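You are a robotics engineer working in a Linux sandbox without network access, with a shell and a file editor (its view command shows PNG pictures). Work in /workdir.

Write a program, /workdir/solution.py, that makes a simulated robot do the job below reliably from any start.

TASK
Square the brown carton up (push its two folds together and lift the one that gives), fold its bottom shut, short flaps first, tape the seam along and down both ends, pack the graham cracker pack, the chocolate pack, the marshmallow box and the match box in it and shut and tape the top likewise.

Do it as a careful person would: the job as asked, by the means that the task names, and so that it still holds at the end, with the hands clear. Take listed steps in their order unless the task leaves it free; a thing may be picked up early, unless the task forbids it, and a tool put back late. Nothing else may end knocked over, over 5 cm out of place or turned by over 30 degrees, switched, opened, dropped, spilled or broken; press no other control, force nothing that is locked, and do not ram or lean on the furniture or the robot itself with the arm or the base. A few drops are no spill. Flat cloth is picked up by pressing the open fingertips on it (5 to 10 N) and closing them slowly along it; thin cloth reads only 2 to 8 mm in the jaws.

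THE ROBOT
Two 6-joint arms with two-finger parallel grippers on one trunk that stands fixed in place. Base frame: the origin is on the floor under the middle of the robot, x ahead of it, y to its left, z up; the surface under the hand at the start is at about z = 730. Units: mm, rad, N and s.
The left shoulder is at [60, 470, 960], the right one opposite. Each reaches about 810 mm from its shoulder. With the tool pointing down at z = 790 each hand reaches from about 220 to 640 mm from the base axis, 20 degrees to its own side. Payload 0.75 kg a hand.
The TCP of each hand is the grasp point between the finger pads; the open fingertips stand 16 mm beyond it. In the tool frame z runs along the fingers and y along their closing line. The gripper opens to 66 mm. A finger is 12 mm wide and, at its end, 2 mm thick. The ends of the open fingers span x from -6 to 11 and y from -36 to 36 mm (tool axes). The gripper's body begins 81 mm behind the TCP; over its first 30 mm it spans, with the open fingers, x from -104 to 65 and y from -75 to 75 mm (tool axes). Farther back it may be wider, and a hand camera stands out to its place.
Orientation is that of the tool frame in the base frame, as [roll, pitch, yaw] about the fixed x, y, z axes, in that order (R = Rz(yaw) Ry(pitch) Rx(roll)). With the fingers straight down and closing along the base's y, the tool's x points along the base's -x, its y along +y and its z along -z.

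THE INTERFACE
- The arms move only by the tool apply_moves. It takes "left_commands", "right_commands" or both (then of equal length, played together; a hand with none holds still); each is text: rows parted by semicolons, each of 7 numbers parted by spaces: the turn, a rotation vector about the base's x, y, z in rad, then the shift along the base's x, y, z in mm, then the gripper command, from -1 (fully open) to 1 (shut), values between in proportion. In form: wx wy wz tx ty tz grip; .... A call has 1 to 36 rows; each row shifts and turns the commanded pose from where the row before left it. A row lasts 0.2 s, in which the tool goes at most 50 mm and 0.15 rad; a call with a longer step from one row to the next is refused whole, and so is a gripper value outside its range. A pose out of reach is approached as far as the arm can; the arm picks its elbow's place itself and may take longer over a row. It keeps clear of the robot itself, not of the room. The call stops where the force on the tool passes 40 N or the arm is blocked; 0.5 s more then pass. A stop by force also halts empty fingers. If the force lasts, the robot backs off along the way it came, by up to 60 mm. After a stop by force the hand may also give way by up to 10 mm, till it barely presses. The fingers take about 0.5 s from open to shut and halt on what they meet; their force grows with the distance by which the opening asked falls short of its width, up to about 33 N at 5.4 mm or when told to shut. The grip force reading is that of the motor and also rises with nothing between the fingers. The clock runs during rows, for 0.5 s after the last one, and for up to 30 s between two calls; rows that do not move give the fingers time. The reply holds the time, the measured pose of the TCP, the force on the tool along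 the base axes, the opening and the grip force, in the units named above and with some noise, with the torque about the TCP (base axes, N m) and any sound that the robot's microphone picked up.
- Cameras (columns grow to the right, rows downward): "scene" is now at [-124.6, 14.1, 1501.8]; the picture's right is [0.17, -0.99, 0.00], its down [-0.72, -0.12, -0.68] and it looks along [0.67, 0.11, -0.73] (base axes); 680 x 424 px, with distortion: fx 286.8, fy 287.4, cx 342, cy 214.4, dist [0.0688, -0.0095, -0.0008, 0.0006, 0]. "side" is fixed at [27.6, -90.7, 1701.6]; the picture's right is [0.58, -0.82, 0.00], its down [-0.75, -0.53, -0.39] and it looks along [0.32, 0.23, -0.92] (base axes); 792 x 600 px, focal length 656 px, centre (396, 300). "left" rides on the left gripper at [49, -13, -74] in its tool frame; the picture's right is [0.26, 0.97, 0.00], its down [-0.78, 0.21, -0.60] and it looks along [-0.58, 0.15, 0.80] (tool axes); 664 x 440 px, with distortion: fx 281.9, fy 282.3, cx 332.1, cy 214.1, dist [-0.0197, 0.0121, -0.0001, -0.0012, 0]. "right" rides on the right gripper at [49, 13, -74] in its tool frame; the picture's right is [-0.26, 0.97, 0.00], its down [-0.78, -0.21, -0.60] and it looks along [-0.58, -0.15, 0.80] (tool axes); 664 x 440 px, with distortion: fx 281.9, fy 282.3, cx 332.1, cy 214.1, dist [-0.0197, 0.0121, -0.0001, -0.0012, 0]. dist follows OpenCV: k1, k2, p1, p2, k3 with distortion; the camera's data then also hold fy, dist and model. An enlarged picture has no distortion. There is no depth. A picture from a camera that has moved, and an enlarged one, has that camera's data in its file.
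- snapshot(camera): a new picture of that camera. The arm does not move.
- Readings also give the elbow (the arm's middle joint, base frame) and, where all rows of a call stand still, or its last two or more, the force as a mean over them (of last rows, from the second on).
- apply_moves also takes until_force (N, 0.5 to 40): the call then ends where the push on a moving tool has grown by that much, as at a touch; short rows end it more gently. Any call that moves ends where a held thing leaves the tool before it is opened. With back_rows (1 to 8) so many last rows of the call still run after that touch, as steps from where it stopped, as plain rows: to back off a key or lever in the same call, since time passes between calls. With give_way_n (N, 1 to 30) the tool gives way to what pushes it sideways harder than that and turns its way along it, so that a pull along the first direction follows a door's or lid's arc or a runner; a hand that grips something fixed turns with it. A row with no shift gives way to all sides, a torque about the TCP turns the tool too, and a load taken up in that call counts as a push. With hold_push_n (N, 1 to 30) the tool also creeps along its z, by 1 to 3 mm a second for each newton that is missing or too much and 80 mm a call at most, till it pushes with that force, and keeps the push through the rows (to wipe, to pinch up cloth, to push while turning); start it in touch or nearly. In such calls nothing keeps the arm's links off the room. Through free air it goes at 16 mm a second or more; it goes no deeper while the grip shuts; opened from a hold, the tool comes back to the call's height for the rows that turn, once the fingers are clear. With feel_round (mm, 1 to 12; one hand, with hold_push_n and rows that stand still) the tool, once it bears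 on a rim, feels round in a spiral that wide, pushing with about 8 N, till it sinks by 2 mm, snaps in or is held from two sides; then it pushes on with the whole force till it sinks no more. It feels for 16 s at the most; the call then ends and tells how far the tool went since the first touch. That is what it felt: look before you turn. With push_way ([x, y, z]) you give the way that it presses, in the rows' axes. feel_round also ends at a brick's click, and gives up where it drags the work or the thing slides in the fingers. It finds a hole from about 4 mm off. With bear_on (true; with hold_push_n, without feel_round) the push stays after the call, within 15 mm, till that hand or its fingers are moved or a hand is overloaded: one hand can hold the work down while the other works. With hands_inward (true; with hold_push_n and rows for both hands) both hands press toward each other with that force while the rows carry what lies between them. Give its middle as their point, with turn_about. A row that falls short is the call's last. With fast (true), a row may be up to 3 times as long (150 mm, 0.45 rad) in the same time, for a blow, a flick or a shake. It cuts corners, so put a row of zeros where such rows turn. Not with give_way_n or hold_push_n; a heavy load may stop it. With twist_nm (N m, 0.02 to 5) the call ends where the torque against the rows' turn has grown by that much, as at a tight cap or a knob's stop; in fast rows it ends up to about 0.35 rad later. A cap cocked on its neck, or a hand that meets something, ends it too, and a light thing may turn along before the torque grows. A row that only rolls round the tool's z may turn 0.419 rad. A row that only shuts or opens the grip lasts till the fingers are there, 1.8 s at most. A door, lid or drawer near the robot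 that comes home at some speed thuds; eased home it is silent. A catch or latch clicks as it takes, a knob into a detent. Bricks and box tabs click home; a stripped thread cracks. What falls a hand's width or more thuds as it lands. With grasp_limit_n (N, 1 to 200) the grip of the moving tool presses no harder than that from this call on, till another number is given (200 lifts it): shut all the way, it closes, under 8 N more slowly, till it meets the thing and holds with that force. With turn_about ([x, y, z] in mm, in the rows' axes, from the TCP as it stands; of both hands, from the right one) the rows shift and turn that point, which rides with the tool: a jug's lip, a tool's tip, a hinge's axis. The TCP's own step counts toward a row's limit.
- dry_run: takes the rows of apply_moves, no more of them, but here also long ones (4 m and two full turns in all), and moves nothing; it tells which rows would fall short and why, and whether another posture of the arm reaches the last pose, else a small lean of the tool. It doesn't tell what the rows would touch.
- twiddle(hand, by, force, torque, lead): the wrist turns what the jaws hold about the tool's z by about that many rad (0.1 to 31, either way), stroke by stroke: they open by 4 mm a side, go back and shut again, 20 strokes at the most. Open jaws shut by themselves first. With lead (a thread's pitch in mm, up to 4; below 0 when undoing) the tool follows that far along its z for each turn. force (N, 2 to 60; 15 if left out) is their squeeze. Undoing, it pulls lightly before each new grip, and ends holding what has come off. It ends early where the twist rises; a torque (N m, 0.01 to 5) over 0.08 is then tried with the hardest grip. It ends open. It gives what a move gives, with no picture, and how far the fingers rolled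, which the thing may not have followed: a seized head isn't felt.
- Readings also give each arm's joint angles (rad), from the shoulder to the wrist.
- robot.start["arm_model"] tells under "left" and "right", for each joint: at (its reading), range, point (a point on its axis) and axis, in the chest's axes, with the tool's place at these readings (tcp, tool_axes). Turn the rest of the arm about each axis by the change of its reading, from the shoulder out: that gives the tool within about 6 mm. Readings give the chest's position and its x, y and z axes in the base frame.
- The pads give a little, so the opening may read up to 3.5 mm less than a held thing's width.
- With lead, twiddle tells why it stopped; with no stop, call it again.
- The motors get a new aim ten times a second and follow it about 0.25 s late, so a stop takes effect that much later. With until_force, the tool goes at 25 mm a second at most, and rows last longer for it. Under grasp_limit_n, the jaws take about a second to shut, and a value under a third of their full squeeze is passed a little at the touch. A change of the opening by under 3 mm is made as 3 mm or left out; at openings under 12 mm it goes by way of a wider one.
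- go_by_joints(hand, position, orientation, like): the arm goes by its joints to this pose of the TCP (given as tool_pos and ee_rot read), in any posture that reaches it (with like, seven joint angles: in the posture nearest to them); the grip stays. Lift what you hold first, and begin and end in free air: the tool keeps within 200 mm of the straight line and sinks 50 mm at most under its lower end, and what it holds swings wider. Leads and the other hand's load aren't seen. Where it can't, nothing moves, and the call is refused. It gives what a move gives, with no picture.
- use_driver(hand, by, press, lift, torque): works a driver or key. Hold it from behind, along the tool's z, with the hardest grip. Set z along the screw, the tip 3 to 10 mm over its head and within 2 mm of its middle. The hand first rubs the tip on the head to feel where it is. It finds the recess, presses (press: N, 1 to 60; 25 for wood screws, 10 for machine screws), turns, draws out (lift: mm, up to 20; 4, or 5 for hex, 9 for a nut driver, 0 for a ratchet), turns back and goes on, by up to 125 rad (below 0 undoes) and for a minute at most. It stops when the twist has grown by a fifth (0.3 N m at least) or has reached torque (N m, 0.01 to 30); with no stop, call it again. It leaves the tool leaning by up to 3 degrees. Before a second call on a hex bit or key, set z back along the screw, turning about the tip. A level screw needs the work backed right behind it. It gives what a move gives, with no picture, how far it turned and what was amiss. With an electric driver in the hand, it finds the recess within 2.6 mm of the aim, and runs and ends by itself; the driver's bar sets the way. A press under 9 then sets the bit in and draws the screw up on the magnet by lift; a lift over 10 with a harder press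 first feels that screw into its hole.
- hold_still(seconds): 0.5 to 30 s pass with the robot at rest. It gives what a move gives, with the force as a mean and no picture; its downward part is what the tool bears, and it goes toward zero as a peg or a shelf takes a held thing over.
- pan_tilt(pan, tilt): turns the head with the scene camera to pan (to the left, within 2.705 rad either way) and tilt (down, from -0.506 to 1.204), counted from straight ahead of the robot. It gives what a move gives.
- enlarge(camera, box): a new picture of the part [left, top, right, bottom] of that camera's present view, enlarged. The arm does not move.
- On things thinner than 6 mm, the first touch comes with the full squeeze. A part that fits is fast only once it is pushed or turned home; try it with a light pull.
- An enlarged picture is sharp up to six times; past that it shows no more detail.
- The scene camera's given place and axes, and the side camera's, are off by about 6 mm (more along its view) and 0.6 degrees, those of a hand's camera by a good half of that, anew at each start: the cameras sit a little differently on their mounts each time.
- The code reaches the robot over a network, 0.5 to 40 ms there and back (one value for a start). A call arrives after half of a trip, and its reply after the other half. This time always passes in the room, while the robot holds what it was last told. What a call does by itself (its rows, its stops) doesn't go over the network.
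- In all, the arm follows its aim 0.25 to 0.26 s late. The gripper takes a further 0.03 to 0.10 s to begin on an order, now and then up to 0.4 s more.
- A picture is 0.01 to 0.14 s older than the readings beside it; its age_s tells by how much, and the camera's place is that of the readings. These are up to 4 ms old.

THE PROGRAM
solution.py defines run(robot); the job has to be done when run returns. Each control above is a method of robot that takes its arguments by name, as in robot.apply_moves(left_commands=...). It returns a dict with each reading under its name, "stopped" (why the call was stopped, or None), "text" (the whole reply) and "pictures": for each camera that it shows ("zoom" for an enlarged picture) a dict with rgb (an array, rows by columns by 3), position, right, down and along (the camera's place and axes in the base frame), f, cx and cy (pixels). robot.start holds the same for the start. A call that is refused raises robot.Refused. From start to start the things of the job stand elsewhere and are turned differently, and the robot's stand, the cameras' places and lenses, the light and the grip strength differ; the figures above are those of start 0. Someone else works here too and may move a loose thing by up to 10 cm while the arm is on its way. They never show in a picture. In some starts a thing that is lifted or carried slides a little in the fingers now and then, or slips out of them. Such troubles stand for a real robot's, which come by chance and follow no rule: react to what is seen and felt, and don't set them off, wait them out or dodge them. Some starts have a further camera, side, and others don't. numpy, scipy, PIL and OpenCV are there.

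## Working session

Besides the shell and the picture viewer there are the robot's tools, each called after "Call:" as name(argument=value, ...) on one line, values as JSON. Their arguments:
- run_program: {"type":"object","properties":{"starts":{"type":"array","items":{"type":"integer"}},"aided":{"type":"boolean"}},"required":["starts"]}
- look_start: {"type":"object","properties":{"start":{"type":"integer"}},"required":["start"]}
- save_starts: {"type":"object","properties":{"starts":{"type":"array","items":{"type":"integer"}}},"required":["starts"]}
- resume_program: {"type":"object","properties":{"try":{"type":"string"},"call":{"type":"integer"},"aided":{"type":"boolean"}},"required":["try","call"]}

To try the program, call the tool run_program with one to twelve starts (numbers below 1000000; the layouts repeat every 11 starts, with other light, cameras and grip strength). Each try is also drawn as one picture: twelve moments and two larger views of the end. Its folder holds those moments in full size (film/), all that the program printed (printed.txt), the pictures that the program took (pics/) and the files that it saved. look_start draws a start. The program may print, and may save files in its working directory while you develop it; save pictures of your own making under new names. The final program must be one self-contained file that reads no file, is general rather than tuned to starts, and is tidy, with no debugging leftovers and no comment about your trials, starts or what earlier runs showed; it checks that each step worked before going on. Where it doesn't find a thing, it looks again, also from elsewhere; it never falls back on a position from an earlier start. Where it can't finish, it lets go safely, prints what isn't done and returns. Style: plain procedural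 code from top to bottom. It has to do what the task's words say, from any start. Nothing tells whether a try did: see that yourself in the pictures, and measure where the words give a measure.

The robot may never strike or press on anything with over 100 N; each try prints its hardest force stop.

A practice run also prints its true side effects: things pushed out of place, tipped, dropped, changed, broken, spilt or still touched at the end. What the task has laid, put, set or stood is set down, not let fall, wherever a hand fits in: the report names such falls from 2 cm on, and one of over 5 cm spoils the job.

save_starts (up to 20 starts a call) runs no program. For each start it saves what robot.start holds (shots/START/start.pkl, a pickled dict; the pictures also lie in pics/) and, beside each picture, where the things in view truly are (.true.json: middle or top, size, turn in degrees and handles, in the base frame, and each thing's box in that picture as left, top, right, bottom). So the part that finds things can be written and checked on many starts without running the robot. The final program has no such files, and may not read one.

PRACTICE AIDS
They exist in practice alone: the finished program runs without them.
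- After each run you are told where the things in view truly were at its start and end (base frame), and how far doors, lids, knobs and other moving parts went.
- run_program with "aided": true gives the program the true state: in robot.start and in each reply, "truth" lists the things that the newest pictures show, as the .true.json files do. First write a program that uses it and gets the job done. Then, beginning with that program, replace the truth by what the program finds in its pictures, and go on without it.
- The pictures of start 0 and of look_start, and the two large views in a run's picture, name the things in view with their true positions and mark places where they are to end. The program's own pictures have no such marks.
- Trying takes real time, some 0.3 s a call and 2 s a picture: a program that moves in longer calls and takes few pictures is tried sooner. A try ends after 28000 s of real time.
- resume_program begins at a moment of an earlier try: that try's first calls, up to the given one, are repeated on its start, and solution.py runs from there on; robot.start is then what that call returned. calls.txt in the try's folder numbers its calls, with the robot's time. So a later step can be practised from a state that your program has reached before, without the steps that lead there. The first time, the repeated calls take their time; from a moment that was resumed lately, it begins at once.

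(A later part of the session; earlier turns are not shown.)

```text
truly, parts that move: brown carton back bottom flap turns from 90 (shut) to 0 (open) degrees: 0 at the start, -15 to 90.3 on the way, 90 at the end; brown carton left bottom flap turns from 90 (shut) to 0 (open) degrees: 0 at the start, 0 to 143.5 on the way, 89.7 at the end; brown carton right bottom flap turns from 90 (shut) to 0 (open) degrees: -0 at the start, -0 to 142.5 on the way, 89.7 at the end; brown carton front bottom flap turns from 90 (shut) to 0 (open) degrees: 0 at the start, 0 to 90.3 on the way, 90 at the end; brown carton back wall turns from 90 (shut) to 0 (open) degrees: 178 at the start, 45 to 178 on the way, 89.4 at the end; brown carton left wall turns from 90 (shut) to 0 (open) degrees: 2 at the start, 2 to 135 on the way, 90.6 at the end; brown carton back top flap turns from 90 (shut) to 0 (open) degrees: 0 at the start, -92.8 to 90.3 on the way, 90.3 at the end; brown carton front top flap turns from 90 (shut) to 0 (open) degrees: 0 at the start, -89.5 to 90.3 on the way, 90.3 at the end
Taping again, as the tape gun slipped.
Going after the tape gun, as the tape gun is not in sight.
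Going after the tape gun, as the tape gun is not in sight.
Going after the tape gun, as the tape gun is not in sight.
Going after the tape gun, as a pose is out of reach.
Going after the tape gun, as a pose is out of reach.

start 3: the program ran to its end; ended at 792 s after 448 calls; force stops 0; side effects: campfire box back bottom is still touched; campfire box front bottom is still touched; picture: runs/111_start3/film.png
truly, at the start (base frame, mm): brown carton middle [389.0, -9.0, 732.0], turned -66.0 degrees; graham cracker pack middle [323.0, 296.0, 750.0], turned -99.0 degrees; brown carton inside top [348.0, -27.0, 813.0], turned -66.0 degrees; chocolate pack middle [413.0, 215.0, 743.0], turned -90.0 degrees; marshmallow box middle [534.0, 270.0, 751.0], turned -111.0 degrees; match box middle [585.0, 124.0, 743.0], turned 83.0 degrees; brown carton left bottom flap middle [295.0, -12.0, 738.0], turned to 0.0 degrees (shut 90.0, open 0.0); brown carton front bottom flap middle [305.0, -46.0, 732.0], turned to 0.0 degrees (shut 90.0, open 0.0); brown carton left wall middle [374.0, 23.0, 738.0], turned to 2.0 degrees (shut 90.0, open 0.0); brown carton back bottom flap middle [371.0, -192.0, 741.0], turned to 0.0 degrees (shut 90.0, open 0.0); brown carton back wall middle [454.0, -155.0, 741.0], turned to 178.0 degrees (shut 90.0, open 0.0); brown carton left top flap middle [454.0, 59.0, 738.0], turned to 0.0 degrees (shut 90.0, open 0.0); brown carton front top flap middle [472.0, 29.0, 732.0], turned to 0.0 degrees (shut 90.0, open 0.0); brown carton back top flap middle [538.0, -117.0, 741.0], turned to 0.0 degrees (shut 90.0, open 0.0); red tape gun middle [582.0, -378.0, 759.0], turned 32.0 degrees
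truly, at the end (base frame, mm): brown carton middle [344.0, -40.0, 861.0], turned 172.0 degrees; graham cracker pack middle [323.0, 296.0, 750.0], turned -99.0 degrees; chocolate pack middle [426.0, 237.0, 743.0], turned -89.0 degrees; marshmallow box middle [534.0, 270.0, 751.0], turned -111.0 degrees; match box middle [465.0, 378.0, 743.0], turned 92.0 degrees; brown carton front bottom flap middle [338.0, -81.0, 912.0], turned to 90.3 degrees (shut 90.0, open 0.0); brown carton back bottom flap middle [321.0, -161.0, 912.0], turned to 90.2 degrees (shut 90.0, open 0.0); brown carton right bottom flap middle [254.0, -112.0, 908.0], turned to 90.0 degrees (shut 90.0, open 0.0); brown carton left bottom flap middle [405.0, -130.0, 908.0], turned to 90.0 degrees (shut 90.0, open 0.0); brown carton back wall middle [315.0, -202.0, 861.0], turned to 92.4 degrees (shut 90.0, open 0.0); brown carton right wall middle [214.0, -105.0, 861.0], turned to 87.6 degrees (shut 90.0, open 0.0); brown carton left wall middle [445.0, -137.0, 861.0], turned to 87.6 degrees (shut 90.0, open 0.0); brown carton front top flap middle [344.0, -41.0, 770.0], turned to 0.7 degrees (shut 90.0, open 0.0); brown carton right top flap middle [214.0, -105.0, 774.0], turned to -0.0 degrees (shut 90.0, open 0.0); brown carton back top flap middle [315.0, -201.0, 770.0], turned to 1.3 degrees (shut 90.0, open 0.0); brown carton left top flap middle [444.0, -137.0, 774.0], turned to 2.3 degrees (shut 90.0, open 0.0)
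truly, parts that move: brown carton left bottom flap turns from 90 (shut) to 0 (open) degrees: 0 at the start, 0 to 144.4 on the way, 90 at the end; brown carton front bottom flap turns from 90 (shut) to 0 (open) degrees: 0 at the start, 0 to 90.3 on the way, 90.3 at the end; brown carton left wall turns from 90 (shut) to 0 (open) degrees: 2 at the start, 2 to 135 on the way, 87.6 at the end; brown carton back bottom flap turns from 90 (shut) to 0 (open) degrees: 0 at the start, -15.3 to 90.3 on the way, 90.2 at the end; brown carton back wall turns from 90 (shut) to 0 (open) degrees: 178 at the start, 45 to 178 on the way, 92.4 at the end; brown carton left top flap turns from 90 (shut) to 0 (open) degrees: 0 at the start, 0 to 2.3 on the way, 2.3 at the end; brown carton front top flap turns from 90 (shut) to 0 (open) degrees: 0 at the start, -4 to 2.3 on the way, 0.7 at the end; brown carton back top flap turns from 90 (shut) to 0 (open) degrees: 0 at the start, -1 to 4.6 on the way, 1.3 at the end
Taping again, as the tape gun slipped.
Going after the tape gun, as the tape gun is not in sight.
Going after the tape gun, as the tape gun is not in sight.
Going after the tape gun, as the tape gun lies out of reach.
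Going after the tape gun, as the tape gun is not in sight.
Going after the tape gun, as the tape gun lies out of reach.
Going after the tape gun, as the tape gun is not in sight.
Going after the tape gun, as the tape gun lies out of reach.
Going after the tape gun, as the tape gun is not in sight.
Going after the tape gun, as the tape gun lies out of reach.
Going after the tape gun, as the tape gun is not in sight.
Going after the tape gun, as the tape gun lies out of reach.
Going after the tape gun, as the tape gun is not in sight.

start 4: the program ran to its end; ended at 1648 s after 1078 calls; force stops 0; side effects: none; picture: runs/111_start4/film.png
truly, at the start (base frame, mm): brown carton middle [400.0, -4.0, 732.0], turned -88.0 degrees; graham cracker pack middle [306.0, 280.0, 750.0], turned -117.0 degrees; brown carton inside top [355.0, -5.0, 813.0], turned -88.0 degrees; chocolate pack middle [407.0, 206.0, 743.0], turned -97.0 degrees; marshmallow box middle [530.0, 290.0, 751.0], turned 20.0 degrees; match box middle [576.0, 170.0, 743.0], turned 37.0 degrees; brown carton left bottom flap middle [311.0, 28.0, 738.0], turned to 0.0 degrees (shut 90.0, open 0.0); brown carton front bottom flap middle [309.0, -7.0, 732.0], turned to 0.0 degrees (shut 90.0, open 0.0); brown carton left wall middle [399.0, 31.0, 738.0], turned to 2.0 degrees (shut 90.0, open 0.0); brown carton back bottom flap middle [315.0, -167.0, 741.0], turned to 0.0 degrees (shut 90.0, open 0.0); brown carton back wall middle [406.0, -163.0, 741.0], turned to 178.0 degrees (shut 90.0, open 0.0); brown carton left top flap middle [486.0, 35.0, 738.0], turned to 0.0 degrees (shut 90.0, open 0.0); brown carton front top flap middle [491.0, 0.0, 732.0], turned to 0.0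 degrees (shut 90.0, open 0.0); brown carton back top flap middle [498.0, -160.0, 741.0], turned to 0.0 degrees (shut 90.0, open 0.0)
truly, at the end (base frame, mm): brown carton middle [408.0, -43.0, 782.0], turned -14.0 degrees; graham cracker pack middle [392.0, -126.0, 753.0], turned -104.0 degrees; brown carton inside top [388.0, -122.0, 738.0], turned -14.0 degrees; chocolate pack middle [328.0, -99.0, 750.0], turned -106.0 degrees; marshmallow box middle [396.0, -112.0, 794.0], turned -103.0 degrees; match box middle [466.0, -131.0, 750.0], turned -103.0 degrees; red tape gun middle [533.0, -437.0, 759.0], turned -1.0 degrees; brown carton back wall middle [372.0, -203.0, 782.0], turned to 91.2 degrees (shut 90.0, open 0.0); brown carton back top flap middle [382.0, -163.0, 833.0], turned to 90.3 degrees (shut 90.0, open 0.0)
truly, parts that move: brown carton left bottom flap turns from 90 (shut) to 0 (open) degrees: 0 at the start, 0 to 144 on the way, 89.7 at the end; brown carton front bottom flap turns from 90 (shut) to 0 (open) degrees: 0 at the start, -1 to 90.3 on the way, 90 at the end; brown carton left wall turns from 90 (shut) to 0 (open) degrees: 2 at the start, 2 to 135 on the way, 88.8 at the end; brown carton back bottom flap turns from 90 (shut) to 0 (open) degrees: 0 at the start, -13.8 to 90.3 on the way, 90 at the end; brown carton back wall turns from 90 (shut) to 0 (open) degrees: 178 at the start, 45 to 178 on the way, 91.2 at the end; brown carton left top flap turns from 90 (shut) to 0 (open) degrees: 0 at the start, 0 to 143.1 on the way, 90 at the end; brown carton front top flap turns from 90 (shut) to 0 (open) degrees: 0 at the start, -90.6 to 90.3 on the way, 90.3 at the end; brown carton back top flap turns from 90 (shut) to 0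 (open) degrees: 0 at the start, -94.9 to 90.3 on the way, 90.3 at the end
Taping again, as the tape gun slipped.
Trying again, as the chocolate pack slipped from the fingers.
Trying again, as the fingers came down on something.
Going after the tape gun, as a pose is out of reach.

start 5: the program ran to its end; ended at 1584 s after 944 calls; force stops 0; side effects: none; picture: runs/111_start5/film.png
truly, at the start (base frame, mm): brown carton middle [420.0, 32.0, 732.0], turned -80.0 degrees; graham cracker pack middle [233.0, 279.0, 750.0], turned -79.0 degrees; brown carton inside top [376.0, 24.0, 813.0], turned -80.0 degrees; chocolate pack middle [334.0, 307.0, 743.0], turned -88.0 degrees; marshmallow box middle [490.0, 386.0, 751.0], turned -136.0 degrees; match box middle [454.0, 224.0, 743.0], turned 7.0 degrees; brown carton front bottom flap middle [330.0, 15.0, 732.0], turned to 0.0 degrees (shut 90.0, open 0.0); brown carton left bottom flap middle [328.0, 51.0, 738.0], turned to 0.0 degrees (shut 90.0, open 0.0); brown carton back bottom flap middle [359.0, -142.0, 741.0], turned to 0.0 degrees (shut 90.0, open 0.0); brown carton left wall middle [414.0, 66.0, 738.0], turned to 2.0 degrees (shut 90.0, open 0.0); brown carton back wall middle [449.0, -125.0, 741.0], turned to 178.0 degrees (shut 90.0, open 0.0); brown carton left top flap middle [500.0, 82.0, 738.0], turned to 0.0 degrees (shut 90.0, open 0.0); brown carton front top flap middle [510.0, 49.0, 732.0], turned to 0.0 degrees (shut 90.0, open 0.0); brown carton back top flap middle [539.0, -109.0, 741.0], turned to 0.0 degrees (shut 90.0, open 0.0)
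truly, at the end (base frame, mm): brown carton middle [419.0, -33.0, 782.0], turned -12.0 degrees; graham cracker pack middle [406.0, -118.0, 753.0], turned -101.0 degrees; chocolate pack middle [342.0, -97.0, 750.0], turned -102.0 degrees; marshmallow box middle [405.0, -117.0, 794.0], turned -101.0 degrees; match box middle [474.0, -125.0, 750.0], turned -101.0 degrees; brown carton back wall middle [388.0, -194.0, 782.0], turned to 91.0 degrees (shut 90.0, open 0.0); brown carton back top flap middle [396.0, -154.0, 833.0], turned to 90.3 degrees (shut 90.0, open 0.0)
truly, parts that move: brown carton front bottom flap turns from 90 (shut) to 0 (open) degrees: 0 at the start, -0.1 to 90.3 on the way, 90 at the end; brown carton left bottom flap turns from 90 (shut) to 0 (open) degrees: 0 at the start, 0 to 143.9 on the way, 89.7 at the end; brown carton back bottom flap turns from 90 (shut) to 0 (open) degrees: 0 at the start, -14.9 to 90.3 on the way, 90 at the end; brown carton left wall turns from 90 (shut) to 0 (open) degrees: 2 at the start, 2 to 135 on the way, 89 at the end; brown carton back wall turns from 90 (shut) to 0 (open) degrees: 178 at the start, 45 to 178 on the way, 91 at the end; brown carton left top flap turns from 90 (shut) to 0 (open) degrees: 0 at the start, 0 to 143.4 on the way, 90 at the end; brown carton front top flap turns from 90 (shut) to 0 (open) degrees: 0 at the start, -91.5 to 90.3 on the way, 90.3 at the end; brown carton back top flap turns from 90 (shut) to 0 (open) degrees: 0 at the start, -89.6 to 90.3 on the way, 90.3 at the end
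Going after the tape gun, as the tape gun is not in sight.
Going after the tape gun, as the tape gun lies out of reach.
Going after the tape gun, as the tape gun is not in sight.
Going after the tape gun, as the tape gun lies out of reach.
Going after the tape gun, as the tape gun is not in sight.
Going after the tape gun, as the tape gun lies out of reach.
Going after the tape gun, as the tape gun is not in sight.
Going after the tape gun, as the tape gun lies out of reach.
Going after the tape gun, as the tape gun is not in sight.
Going after the tape gun, as the tape gun lies out of reach.
Going after the tape gun, as the tape gun is not in sight.
Going after the tape gun, as the tape gun lies out of reach.
Going after the tape gun, as the tape gun is not in sight.

start 6: the program ran to its end; ended at 1535 s after 941 calls; force stops 0; side effects: campfire box back top is still touched; campfire box front top is still touched; picture: runs/111_start6/film.png
truly, at the start (base frame, mm): brown carton middle [388.0, 40.0, 732.0], turned -88.0 degrees; graham cracker pack middle [253.0, 255.0, 750.0], turned -87.0 degrees; brown carton inside top [344.0, 39.0, 813.0], turned -88.0 degrees; chocolate pack middle [344.0, 247.0, 743.0], turned -94.0 degrees; marshmallow box middle [470.0, 338.0, 751.0], turned -94.0 degrees; match box middle [576.0, 254.0, 743.0], turned 98.0 degrees; brown carton back bottom flap middle [302.0, -122.0, 741.0], turned to 0.0 degrees (shut 90.0, open 0.0); brown carton front bottom flap middle [297.0, 38.0, 732.0], turned to 0.0 degrees (shut 90.0, open 0.0); brown carton left bottom flap middle [300.0, 73.0, 738.0], turned to 0.0 degrees (shut 90.0, open 0.0); brown carton back wall middle [393.0, -120.0, 741.0],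 turned to 178.0 degrees (shut 90.0, open 0.0); brown carton left wall middle [387.0, 75.0, 738.0], turned to 2.0 degrees (shut 90.0, open 0.0); brown carton back top flap middle [484.0, -117.0, 741.0], turned to 0.0 degrees (shut 90.0, open 0.0); brown carton front top flap middle [480.0, 43.0, 732.0], turned to 0.0 degrees (shut 90.0, open 0.0); brown carton left top flap middle [475.0, 78.0, 738.0], turned to 0.0 degrees (shut 90.0, open 0.0); red tape gun middle [417.0, -351.0, 759.0], turned 33.0 degrees
truly, at the end (base frame, mm): brown carton middle [402.0, -53.0, 782.0], turned -28.0 degrees; graham cracker pack middle [365.0, -132.0, 753.0], turned -118.0 degrees; brown carton inside top [364.0, -126.0, 738.0], turned -28.0 degrees; chocolate pack middle [309.0, -94.0, 750.0], turned -119.0 degrees; marshmallow box middle [365.0, -132.0, 794.0], turned -118.0 degrees; match box middle [426.0, -164.0, 750.0], turned 64.0 degrees; brown carton back top flap middle [346.0, -163.0, 833.0], turned to 90.1 degrees (shut 90.0, open 0.0); brown carton left top flap middle [297.0, -91.0, 829.0], turned to 90.0 degrees (shut 90.0, open 0.0); brown carton front top flap middle [383.0, -89.0, 833.0], turned to 90.3 degrees (shut 90.0, open 0.0); brown carton back wall middle [327.0, -199.0, 782.0], turned to 90.7 degrees (shut 90.0, open 0.0); brown carton right top flap middle [432.0, -162.0, 829.0], turned to 90.0 degrees (shut 90.0, open 0.0); brown carton left wall middle [261.0, -72.0, 782.0], turned to 89.3 degrees (shut 90.0, open 0.0); brown carton left bottom flap middle [297.0, -91.0, 735.0], turned to 89.7 degrees (shut 90.0, open 0.0); brown carton back bottom flap middle [346.0, -163.0, 732.0], turned to 90.0 degrees (shut 90.0, open 0.0); brown carton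 front bottom flap middle [383.0, -89.0, 732.0], turned to 90.0 degrees (shut 90.0, open 0.0); brown carton right wall middle [468.0, -181.0, 782.0], turned to 89.3 degrees (shut 90.0, open 0.0)
truly, parts that move: brown carton back bottom flap turns from 90 (shut) to 0 (open) degrees: 0 at the start, -14.8 to 90.3 on the way, 90 at the end; brown carton front bottom flap turns from 90 (shut) to 0 (open) degrees: 0 at the start, 0 to 90.3 on the way, 90 at the end; brown carton left bottom flap turns from 90 (shut) to 0 (open) degrees: 0 at the start, 0 to 144 on the way, 89.7 at the end; brown carton back wall turns from 90 (shut) to 0 (open) degrees: 178 at the start, 45 to 178 on the way, 90.7 at the end; brown carton left wall turns from 90 (shut) to 0 (open) degrees: 2 at the start, 2 to 135 on the way, 89.3 at the end; brown carton back top flap turns from 90 (shut) to 0 (open) degrees: 0 at the start, -95.3 to 90.3 on the way, 90.1 at the end; brown carton front top flap turns from 90 (shut) to 0 (open) degrees: 0 at the start, -88.4 to 90.3 on the way, 90.3 at the end; brown carton left top flap turns from 90 (shut) to 0 (open) degrees: 0 at the start, 0 to 142.8 on the way, 90 at the end
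Taping again, as the tape gun is not in the hand as it should be.
Going after the tape gun, as the tape gun is not in sight.
Going after the tape gun, as the fingers came down on something.
Going after the tape gun, as the tape gun is not in sight.
Going after the tape gun, as the tape gun is not in sight.
Going after the tape gun, as the tape gun is not in sight.
Going after the tape gun, as the tape gun lies out of reach.
Going after the tape gun, as the tape gun is not in sight.
Going after the tape gun, as the tape gun lies out of reach.
Going after the tape gun, as the tape gun is not in sight.
Going after the tape gun, as the tape gun lies out of reach.
Going after the tape gun, as the tape gun is not in sight.

start 7: the program ran to its end; ended at 1423 s after 914 calls; force stops 0; side effects: none; picture: runs/111_start7/film.png
truly, at the start (base frame, mm): brown carton middle [434.0, 16.0, 732.0], turned -99.0 degrees; graham cracker pack middle [288.0, 284.0, 750.0], turned -83.0 degrees; brown carton inside top [390.0, 23.0, 813.0], turned -99.0 degrees; chocolate pack middle [395.0, 224.0, 743.0], turned -94.0 degrees; marshmallow box middle [477.0, 292.0, 751.0], turned 84.0 degrees; match box middle [597.0, 215.0, 743.0], turned 84.0 degrees; brown carton back bottom flap middle [318.0, -127.0, 741.0], turned to 0.0 degrees (shut 90.0, open 0.0); brown carton front bottom flap middle [343.0, 31.0, 732.0], turned to 0.0 degrees (shut 90.0, open 0.0); brown carton left bottom flap middle [353.0, 65.0, 738.0], turned to 0.0 degrees (shut 90.0, open 0.0); brown carton right bottom flap middle [316.0, -162.0, 735.0], turned to -0.0 degrees (shut 90.0, open 0.0); brown carton back wall middle [408.0, -142.0, 741.0], turned to 178.0 degrees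 (shut 90.0, open 0.0); brown carton left wall middle [439.0, 51.0, 738.0], turned to 2.0 degrees (shut 90.0, open 0.0); brown carton left top flap middle [525.0, 37.0, 738.0], turned to 0.0 degrees (shut 90.0, open 0.0); brown carton back top flap middle [498.0, -156.0, 741.0], turned to 0.0 degrees (shut 90.0, open 0.0); brown carton front top flap middle [524.0, 2.0, 732.0], turned to 0.0 degrees (shut 90.0, open 0.0)
truly, at the end (base frame, mm): brown carton middle [410.0, -35.0, 782.0], turned -11.0 degrees; graham cracker pack middle [394.0, -123.0, 753.0], turned -102.0 degrees; brown carton inside top [394.0, -116.0, 738.0], turned -11.0 degrees; chocolate pack middle [326.0, -109.0, 750.0], turned -104.0 degrees; marshmallow box middle [393.0, -123.0, 794.0], turned 78.0 degrees; match box middle [464.0, -125.0, 750.0], turned 78.0 degrees; red tape gun middle [494.0, -417.0, 759.0], turned 5.0 degrees
truly, parts that move: brown carton back bottom flap turns from 90 (shut) to 0 (open) degrees: 0 at the start, -13.8 to 90.3 on the way, 90 at the end; brown carton front bottom flap turns from 90 (shut) to 0 (open) degrees: 0 at the start, 0 to 90.3 on the way, 90 at the end; brown carton left bottom flap turns from 90 (shut) to 0 (open) degrees: 0 at the start, 0 to 143.9 on the way, 89.7 at the end; brown carton right bottom flap turns from 90 (shut) to 0 (open) degrees: -0 at the start, -0 to 143.1 on the way, 89.7 at the end; brown carton back wall turns from 90 (shut) to 0 (open) degrees: 178 at the start, 45 to 178 on the way, 89.9 at the end; brown carton left wall turns from 90 (shut) to 0 (open) degrees: 2 at the start, 2 to 135 on the way, 90.1 at the end; brown carton left top flap turns from 90 (shut) to 0 (open) degrees: 0 at the start, 0 to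 143.4 on the way, 90 at the end; brown carton back top flap turns from 90 (shut) to 0 (open) degrees: 0 at the start, -92.1 to 90.3 on the way, 90.3 at the end

start 8: the program ran to its end; ended at 1518 s after 936 calls; force stops 1, the hardest at 51 N; side effects: campfire box back top is still touched; campfire box front top is still touched; picture: runs/111_start8/film.png
truly, at the start (base frame, mm): brown carton middle [370.0, 19.0, 732.0], turned -68.0 degrees; graham cracker pack middle [284.0, 259.0, 750.0], turned -86.0 degrees; brown carton inside top [329.0, 2.0, 813.0], turned -68.0 degrees; chocolate pack middle [372.0, 323.0, 743.0], turned -87.0 degrees; marshmallow box middle [504.0, 303.0, 751.0], turned -97.0 degrees; match box middle [601.0, 321.0, 743.0], turned -47.0 degrees; brown carton left bottom flap middle [276.0, 18.0, 738.0], turned to 0.0 degrees (shut 90.0, open 0.0); brown carton front bottom flap middle [286.0, -16.0, 732.0], turned to 0.0 degrees (shut 90.0, open 0.0); brown carton left top flap middle [438.0, 85.0, 738.0], turned to 0.0 degrees (shut 90.0, open 0.0); brown carton left wall middle [357.0, 51.0, 738.0], turned to 2.0 degrees (shut 90.0, open 0.0); brown carton back bottom flap middle [347.0, -164.0, 741.0], turned to 0.0 degrees (shut 90.0, open 0.0); brown carton back wall middle [431.0, -129.0, 741.0], turned to 178.0 degrees (shut 90.0, open 0.0); brown carton front top flap middle [455.0, 54.0, 732.0], turned to 0.0 degrees (shut 90.0, open 0.0); brown carton back top flap middle [516.0, -94.0, 741.0], turned to 0.0 degrees (shut 90.0, open 0.0)
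truly, at the end (base frame, mm): brown carton middle [415.0, -34.0, 782.0], turned -11.0 degrees; graham cracker pack middle [400.0, -122.0, 753.0], turned -101.0 degrees; brown carton inside top [399.0, -114.0, 738.0], turned -11.0 degrees; chocolate pack middle [336.0, -97.0, 750.0], turned -102.0 degrees; marshmallow box middle [401.0, -122.0, 794.0], turned -101.0 degrees; match box middle [473.0, -124.0, 750.0], turned -100.0 degrees; brown carton left top flap middle [325.0, -99.0, 829.0], turned to 89.7 degrees (shut 90.0, open 0.0); brown carton front top flap middle [407.0, -74.0, 834.0], turned to 88.9 degrees (shut 90.0, open 0.0); brown carton back top flap middle [391.0, -154.0, 834.0], turned to 88.5 degrees (shut 90.0, open 0.0); brown carton left wall middle [285.0, -91.0, 782.0], turned to 89.8 degrees (shut 90.0, open 0.0); brown carton back wall middle [384.0, -194.0, 782.0], turned to 90.2 degrees (shut 90.0, open 0.0); brown carton left bottom flap middle [325.0, -99.0, 735.0], turned to 89.7 degrees (shut 90.0, open 0.0); brown carton front bottom flap middle [407.0, -74.0, 732.0], turned to 90.0 degrees (shut 90.0, open 0.0); brown carton back bottom flap middle [391.0, -154.0, 732.0], turned to 90.0 degrees (shut 90.0, open 0.0); red tape gun middle [568.0, -298.0, 757.0], turned -19.0 degrees; leaflet middle [756.0, -81.0, 863.0], turned -103.0 degrees
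truly, parts that move: brown carton left bottom flap turns from 90 (shut) to 0 (open) degrees: 0 at the start, 0 to 143.8 on the way, 89.7 at the end; brown carton front bottom flap turns from 90 (shut) to 0 (open) degrees: 0 at the start, 0 to 90.3 on the way, 90 at the end; brown carton left top flap turns from 90 (shut) to 0 (open) degrees: 0 at the start, 0 to 142.6 on the way, 89.7 at the end; brown carton left wall turns from 90 (shut) to 0 (open) degrees: 2 at the start, 2 to 135 on the way, 89.8 at the end; brown carton back bottom flap turns from 90 (shut) to 0 (open) degrees: 0 at the start, -14.8 to 90.3 on the way, 90 at the end; brown carton back wall turns from 90 (shut) to 0 (open) degrees: 178 at the start, 45 to 178 on the way, 90.2 at the end; brown carton front top flap turns from 90 (shut) to 0 (open) degrees: 0 at the start, -91.7 to 90.3 on the way, 88.9 at the end; brown carton back top flap turns from 90 (shut) to 0 (open) degrees: 0 at the start, -90.7 to 90.3 on the way, 88.5 at the end
Trying again, as the fingers missed their grip.
Going after the tape gun, as the tape gun is not in sight.
Going after the tape gun, as the fingers came down on something.
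Going after the tape gun, as the tape gun is not in sight.
Going after the tape gun, as the tape gun is not in sight.
Going after the tape gun, as the tape gun lies out of reach.
Going after the tape gun, as the tape gun is not in sight.
Going after the tape gun, as the tape gun lies out of reach.
Going after the tape gun, as the tape gun is not in sight.
Going after the tape gun, as the tape gun lies out of reach.
Going after the tape gun, as the tape gun is not in sight.
Going after the tape gun, as the tape gun lies out of reach.
Going after the tape gun, as the tape gun is not in sight.

start 9: the program ran to its end; ended at 868 s after 486 calls; force stops 1, the hardest at 41 N; side effects: campfire box back bottom is still touched; campfire box front bottom is still touched; picture: runs/111_start9/film.png
truly, at the start (base frame, mm): brown carton middle [338.0, 14.0, 732.0], turned -93.0 degrees; graham cracker pack middle [296.0, 313.0, 750.0], turned 79.0 degrees; brown carton inside top [294.0, 17.0, 813.0], turned -93.0 degrees; chocolate pack middle [377.0, 244.0, 743.0], turned -89.0 degrees; marshmallow box middle [545.0, 270.0, 751.0], turned -63.0 degrees; match box middle [540.0, 73.0, 743.0], turned 76.0 degrees; brown carton left bottom flap middle [253.0, 54.0, 738.0], turned to 0.0 degrees (shut 90.0, open 0.0); brown carton front bottom flap middle [247.0, 19.0, 732.0], turned to 0.0 degrees (shut 90.0, open 0.0); brown carton left wall middle [340.0, 49.0, 738.0], turned to 2.0 degrees (shut 90.0, open 0.0); brown carton back wall middle [329.0, -146.0, 741.0], turned to 178.0 degrees (shut 90.0, open 0.0); brown carton back bottom flap middle [238.0, -140.0, 741.0], turned to 0.0 degrees (shut 90.0, open 0.0); brown carton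 left top flap middle [428.0, 44.0, 738.0], turned to 0.0 degrees (shut 90.0, open 0.0); brown carton front top flap middle [430.0, 9.0, 732.0], turned to 0.0 degrees (shut 90.0, open 0.0); brown carton back top flap middle [420.0, -151.0, 741.0], turned to 0.0 degrees (shut 90.0, open 0.0)
truly, at the end (base frame, mm): brown carton middle [376.0, -57.0, 861.0], turned 159.0 degrees; graham cracker pack middle [296.0, 313.0, 750.0], turned 79.0 degrees; brown carton inside top [346.0, -133.0, 906.0], turned 159.0 degrees; chocolate pack middle [377.0, 244.0, 743.0], turned -89.0 degrees; marshmallow box middle [545.0, 270.0, 751.0], turned -63.0 degrees; match box middle [483.0, 368.0, 743.0], turned 0.0 degrees; brown carton right bottom flap middle [272.0, -106.0, 908.0], turned to 90.0 degrees (shut 90.0, open 0.0); brown carton front bottom flap middle [361.0, -95.0, 912.0], turned to 90.3 degrees (shut 90.0, open 0.0); brown carton back bottom flap middle [325.0, -169.0, 912.0], turned to 90.3 degrees (shut 90.0, open 0.0); brown carton right wall middle [234.0, -90.0, 861.0], turned to 87.6 degrees (shut 90.0, open 0.0); brown carton back wall middle [311.0, -207.0, 861.0], turned to 92.4 degrees (shut 90.0, open 0.0); brown carton left bottom flap middle [415.0, -158.0, 908.0], turned to 90.0 degrees (shut 90.0, open 0.0); brown carton right top flap middle [234.0, -90.0, 774.0], turned to -0.0 degrees (shut 90.0, open 0.0); brown carton left wall middle [452.0, -174.0, 861.0], turned to 87.6 degrees (shut 90.0, open 0.0); brown carton front top flap middle [375.0, -58.0, 770.0], turned to 1.1 degrees (shut 90.0, open 0.0); brown carton back top flap middle [311.0, -208.0, 770.0], turned to -0.6 degrees (shut 90.0, open 0.0)
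truly, parts that move: brown carton left bottom flap turns from 90 (shut) to 0 (open) degrees: 0 at the start, 0 to 143.6 on the way, 90 at the end; brown carton front bottom flap turns from 90 (shut) to 0 (open) degrees: 0 at the start, 0 to 90.3 on the way, 90.3 at the end; brown carton left wall turns from 90 (shut) to 0 (open) degrees: 2 at the start, 2 to 135 on the way, 87.6 at the end; brown carton back wall turns from 90 (shut) to 0 (open) degrees: 178 at the start, 45 to 178 on the way, 92.4 at the end; brown carton back bottom flap turns from 90 (shut) to 0 (open) degrees: 0 at the start, -15.8 to 90.3 on the way, 90.3 at the end; brown carton left top flap turns from 90 (shut) to 0 (open) degrees: 0 at the start, 0 to 0 on the way, 0 at the end; brown carton front top flap turns from 90 (shut) to 0 (open) degrees: 0 at the start, -5 to 2.2 on the way, 1.1 at the end; brown carton back top flap turns from 90 (shut) to 0 (open) degrees: 0 at the start, -0.6 to 5.9 on the way, -0.6 at the end
Taping again, as the tape gun slipped.
Going after the tape gun, as the tape gun is not in sight.
Going after the tape gun, as the fingers came down on something.
Going after the tape gun, as the tape gun is not in sight.
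Going after the tape gun, as the fingers came down on something.
Going after the tape gun, as the tape gun is not in sight.
Going after the tape gun, as the tape gun is not in sight.
Going after the tape gun, as the tape gun lies out of reach.
Going after the tape gun, as the tape gun is not in sight.
Going after the tape gun, as the tape gun lies out of reach.
Going after the tape gun, as the tape gun is not in sight.
Going after the tape gun, as the tape gun lies out of reach.
Going after the tape gun, as the tape gun is not in sight.

start 10: the program ran to its end; ended at 816 s after 473 calls; force stops 0; side effects: none; picture: runs/111_start10/film.png
truly, at the start (base frame, mm): brown carton middle [460.0, 10.0, 732.0], turned -90.0 degrees; graham cracker pack middle [320.0, 268.0, 750.0], turned 77.0 degrees; brown carton inside top [415.0, 10.0, 813.0], turned -90.0 degrees; chocolate pack middle [426.0, 298.0, 743.0], turned 97.0 degrees; marshmallow box middle [516.0, 245.0, 751.0], turned -89.0 degrees; match box middle [670.0, 260.0, 743.0], turned 36.0 degrees; brown carton front bottom flap middle [369.0, 10.0, 732.0], turned to 0.0 degrees (shut 90.0, open 0.0); brown carton left bottom flap middle [373.0, 45.0, 738.0], turned to 0.0 degrees (shut 90.0, open 0.0); brown carton back bottom flap middle [369.0, -150.0, 741.0], turned to 0.0 degrees (shut 90.0, open 0.0); brown carton left wall middle [460.0, 45.0, 738.0], turned to 2.0 degrees (shut 90.0, open 0.0); brown carton back wall middle [460.0, -150.0, 741.0], turned to 178.0 degrees (shut 90.0, open 0.0); brown carton right bottom flap middle [373.0, -185.0, 735.0], turned to -0.0 degrees (shut 90.0, open 0.0); brown carton left top flap middle [547.0, 45.0, 738.0], turned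 to 0.0 degrees (shut 90.0, open 0.0); brown carton front top flap middle [551.0, 10.0, 732.0], turned to 0.0 degrees (shut 90.0, open 0.0); brown carton back top flap middle [551.0, -150.0, 741.0], turned to 0.0 degrees (shut 90.0, open 0.0)
truly, at the end (base frame, mm): brown carton middle [555.0, 76.0, 849.0], turned 48.0 degrees; graham cracker pack middle [320.0, 268.0, 750.0], turned 77.0 degrees; brown carton inside top [533.0, -15.0, 849.0], turned 48.0 degrees; chocolate pack middle [426.0, 298.0, 743.0], turned 97.0 degrees; marshmallow box middle [516.0, 245.0, 751.0], turned -89.0 degrees; match box middle [609.0, 364.0, 743.0], turned -4.0 degrees; red tape gun middle [510.0, -430.0, 759.0], turned -41.0 degrees
truly, parts that move: brown carton front bottom flap turns from 90 (shut) to 0 (open) degrees: 0 at the start, 0 to 90.3 on the way, 90.2 at the end; brown carton left bottom flap turns from 90 (shut) to 0 (open) degrees: 0 at the start, 0 to 144.1 on the way, 89.9 at the end; brown carton back bottom flap turns from 90 (shut) to 0 (open) degrees: 0 at the start, -14.1 to 90.3 on the way, 90.2 at the end; brown carton left wall turns from 90 (shut) to 0 (open) degrees: 2 at the start, 2 to 135 on the way, 90.5 at the end; brown carton back wall turns from 90 (shut) to 0 (open) degrees: 178 at the start, 45 to 178 on the way, 89.5 at the end; brown carton right bottom flap turns from 90 (shut) to 0 (open) degrees: -0 at the start, -0 to 142.6 on the way, 89.9 at the end; brown carton left top flap turns from 90 (shut) to 0 (open) degrees: 0 at the start, 0 to 1.2 on the way, 1.1 at the end; brown carton front top flap turns from 90 (shut) to 0 (open) degrees: 0 at the start, -5.3 to 12.7 on the way, 12.7 at the end
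Trying again, as the carton did not tip over.
Trying again, as a pose is out of reach.
Trying again, as a pose is out of reach.
Trying again, as a pose is out of reach.
Trying again, as a pose is out of reach.
```

```bash
cd /workdir && ls runs | tail -30 && wc -l src/*.py
```

```text
109_start1
109_start10
109_start3
109_start4
109_start5
109_start6
109_start7
109_start8
109_start9
110_start0
110_start1
110_start10
110_start3
110_start4
110_start5
110_start6
110_start7
110_start8
110_start9
111_start0
111_start1
111_start10
111_start2
111_start3
111_start4
111_start5
111_start6
111_start7
111_start8
111_start9
  110 src/1kin.py
  314 src/2core.py
  243 src/3see.py
  116 src/4survey.py
  236 src/5things.py
  170 src/6square.py
  198 src/7flaps.py
  139 src/8aretrieve.py
  214 src/8btape.py
  112 src/8cturn.py
   84 src/8dpack.py
   27 src/8erun.py
   79 src/9dev.py
 2042 total
```

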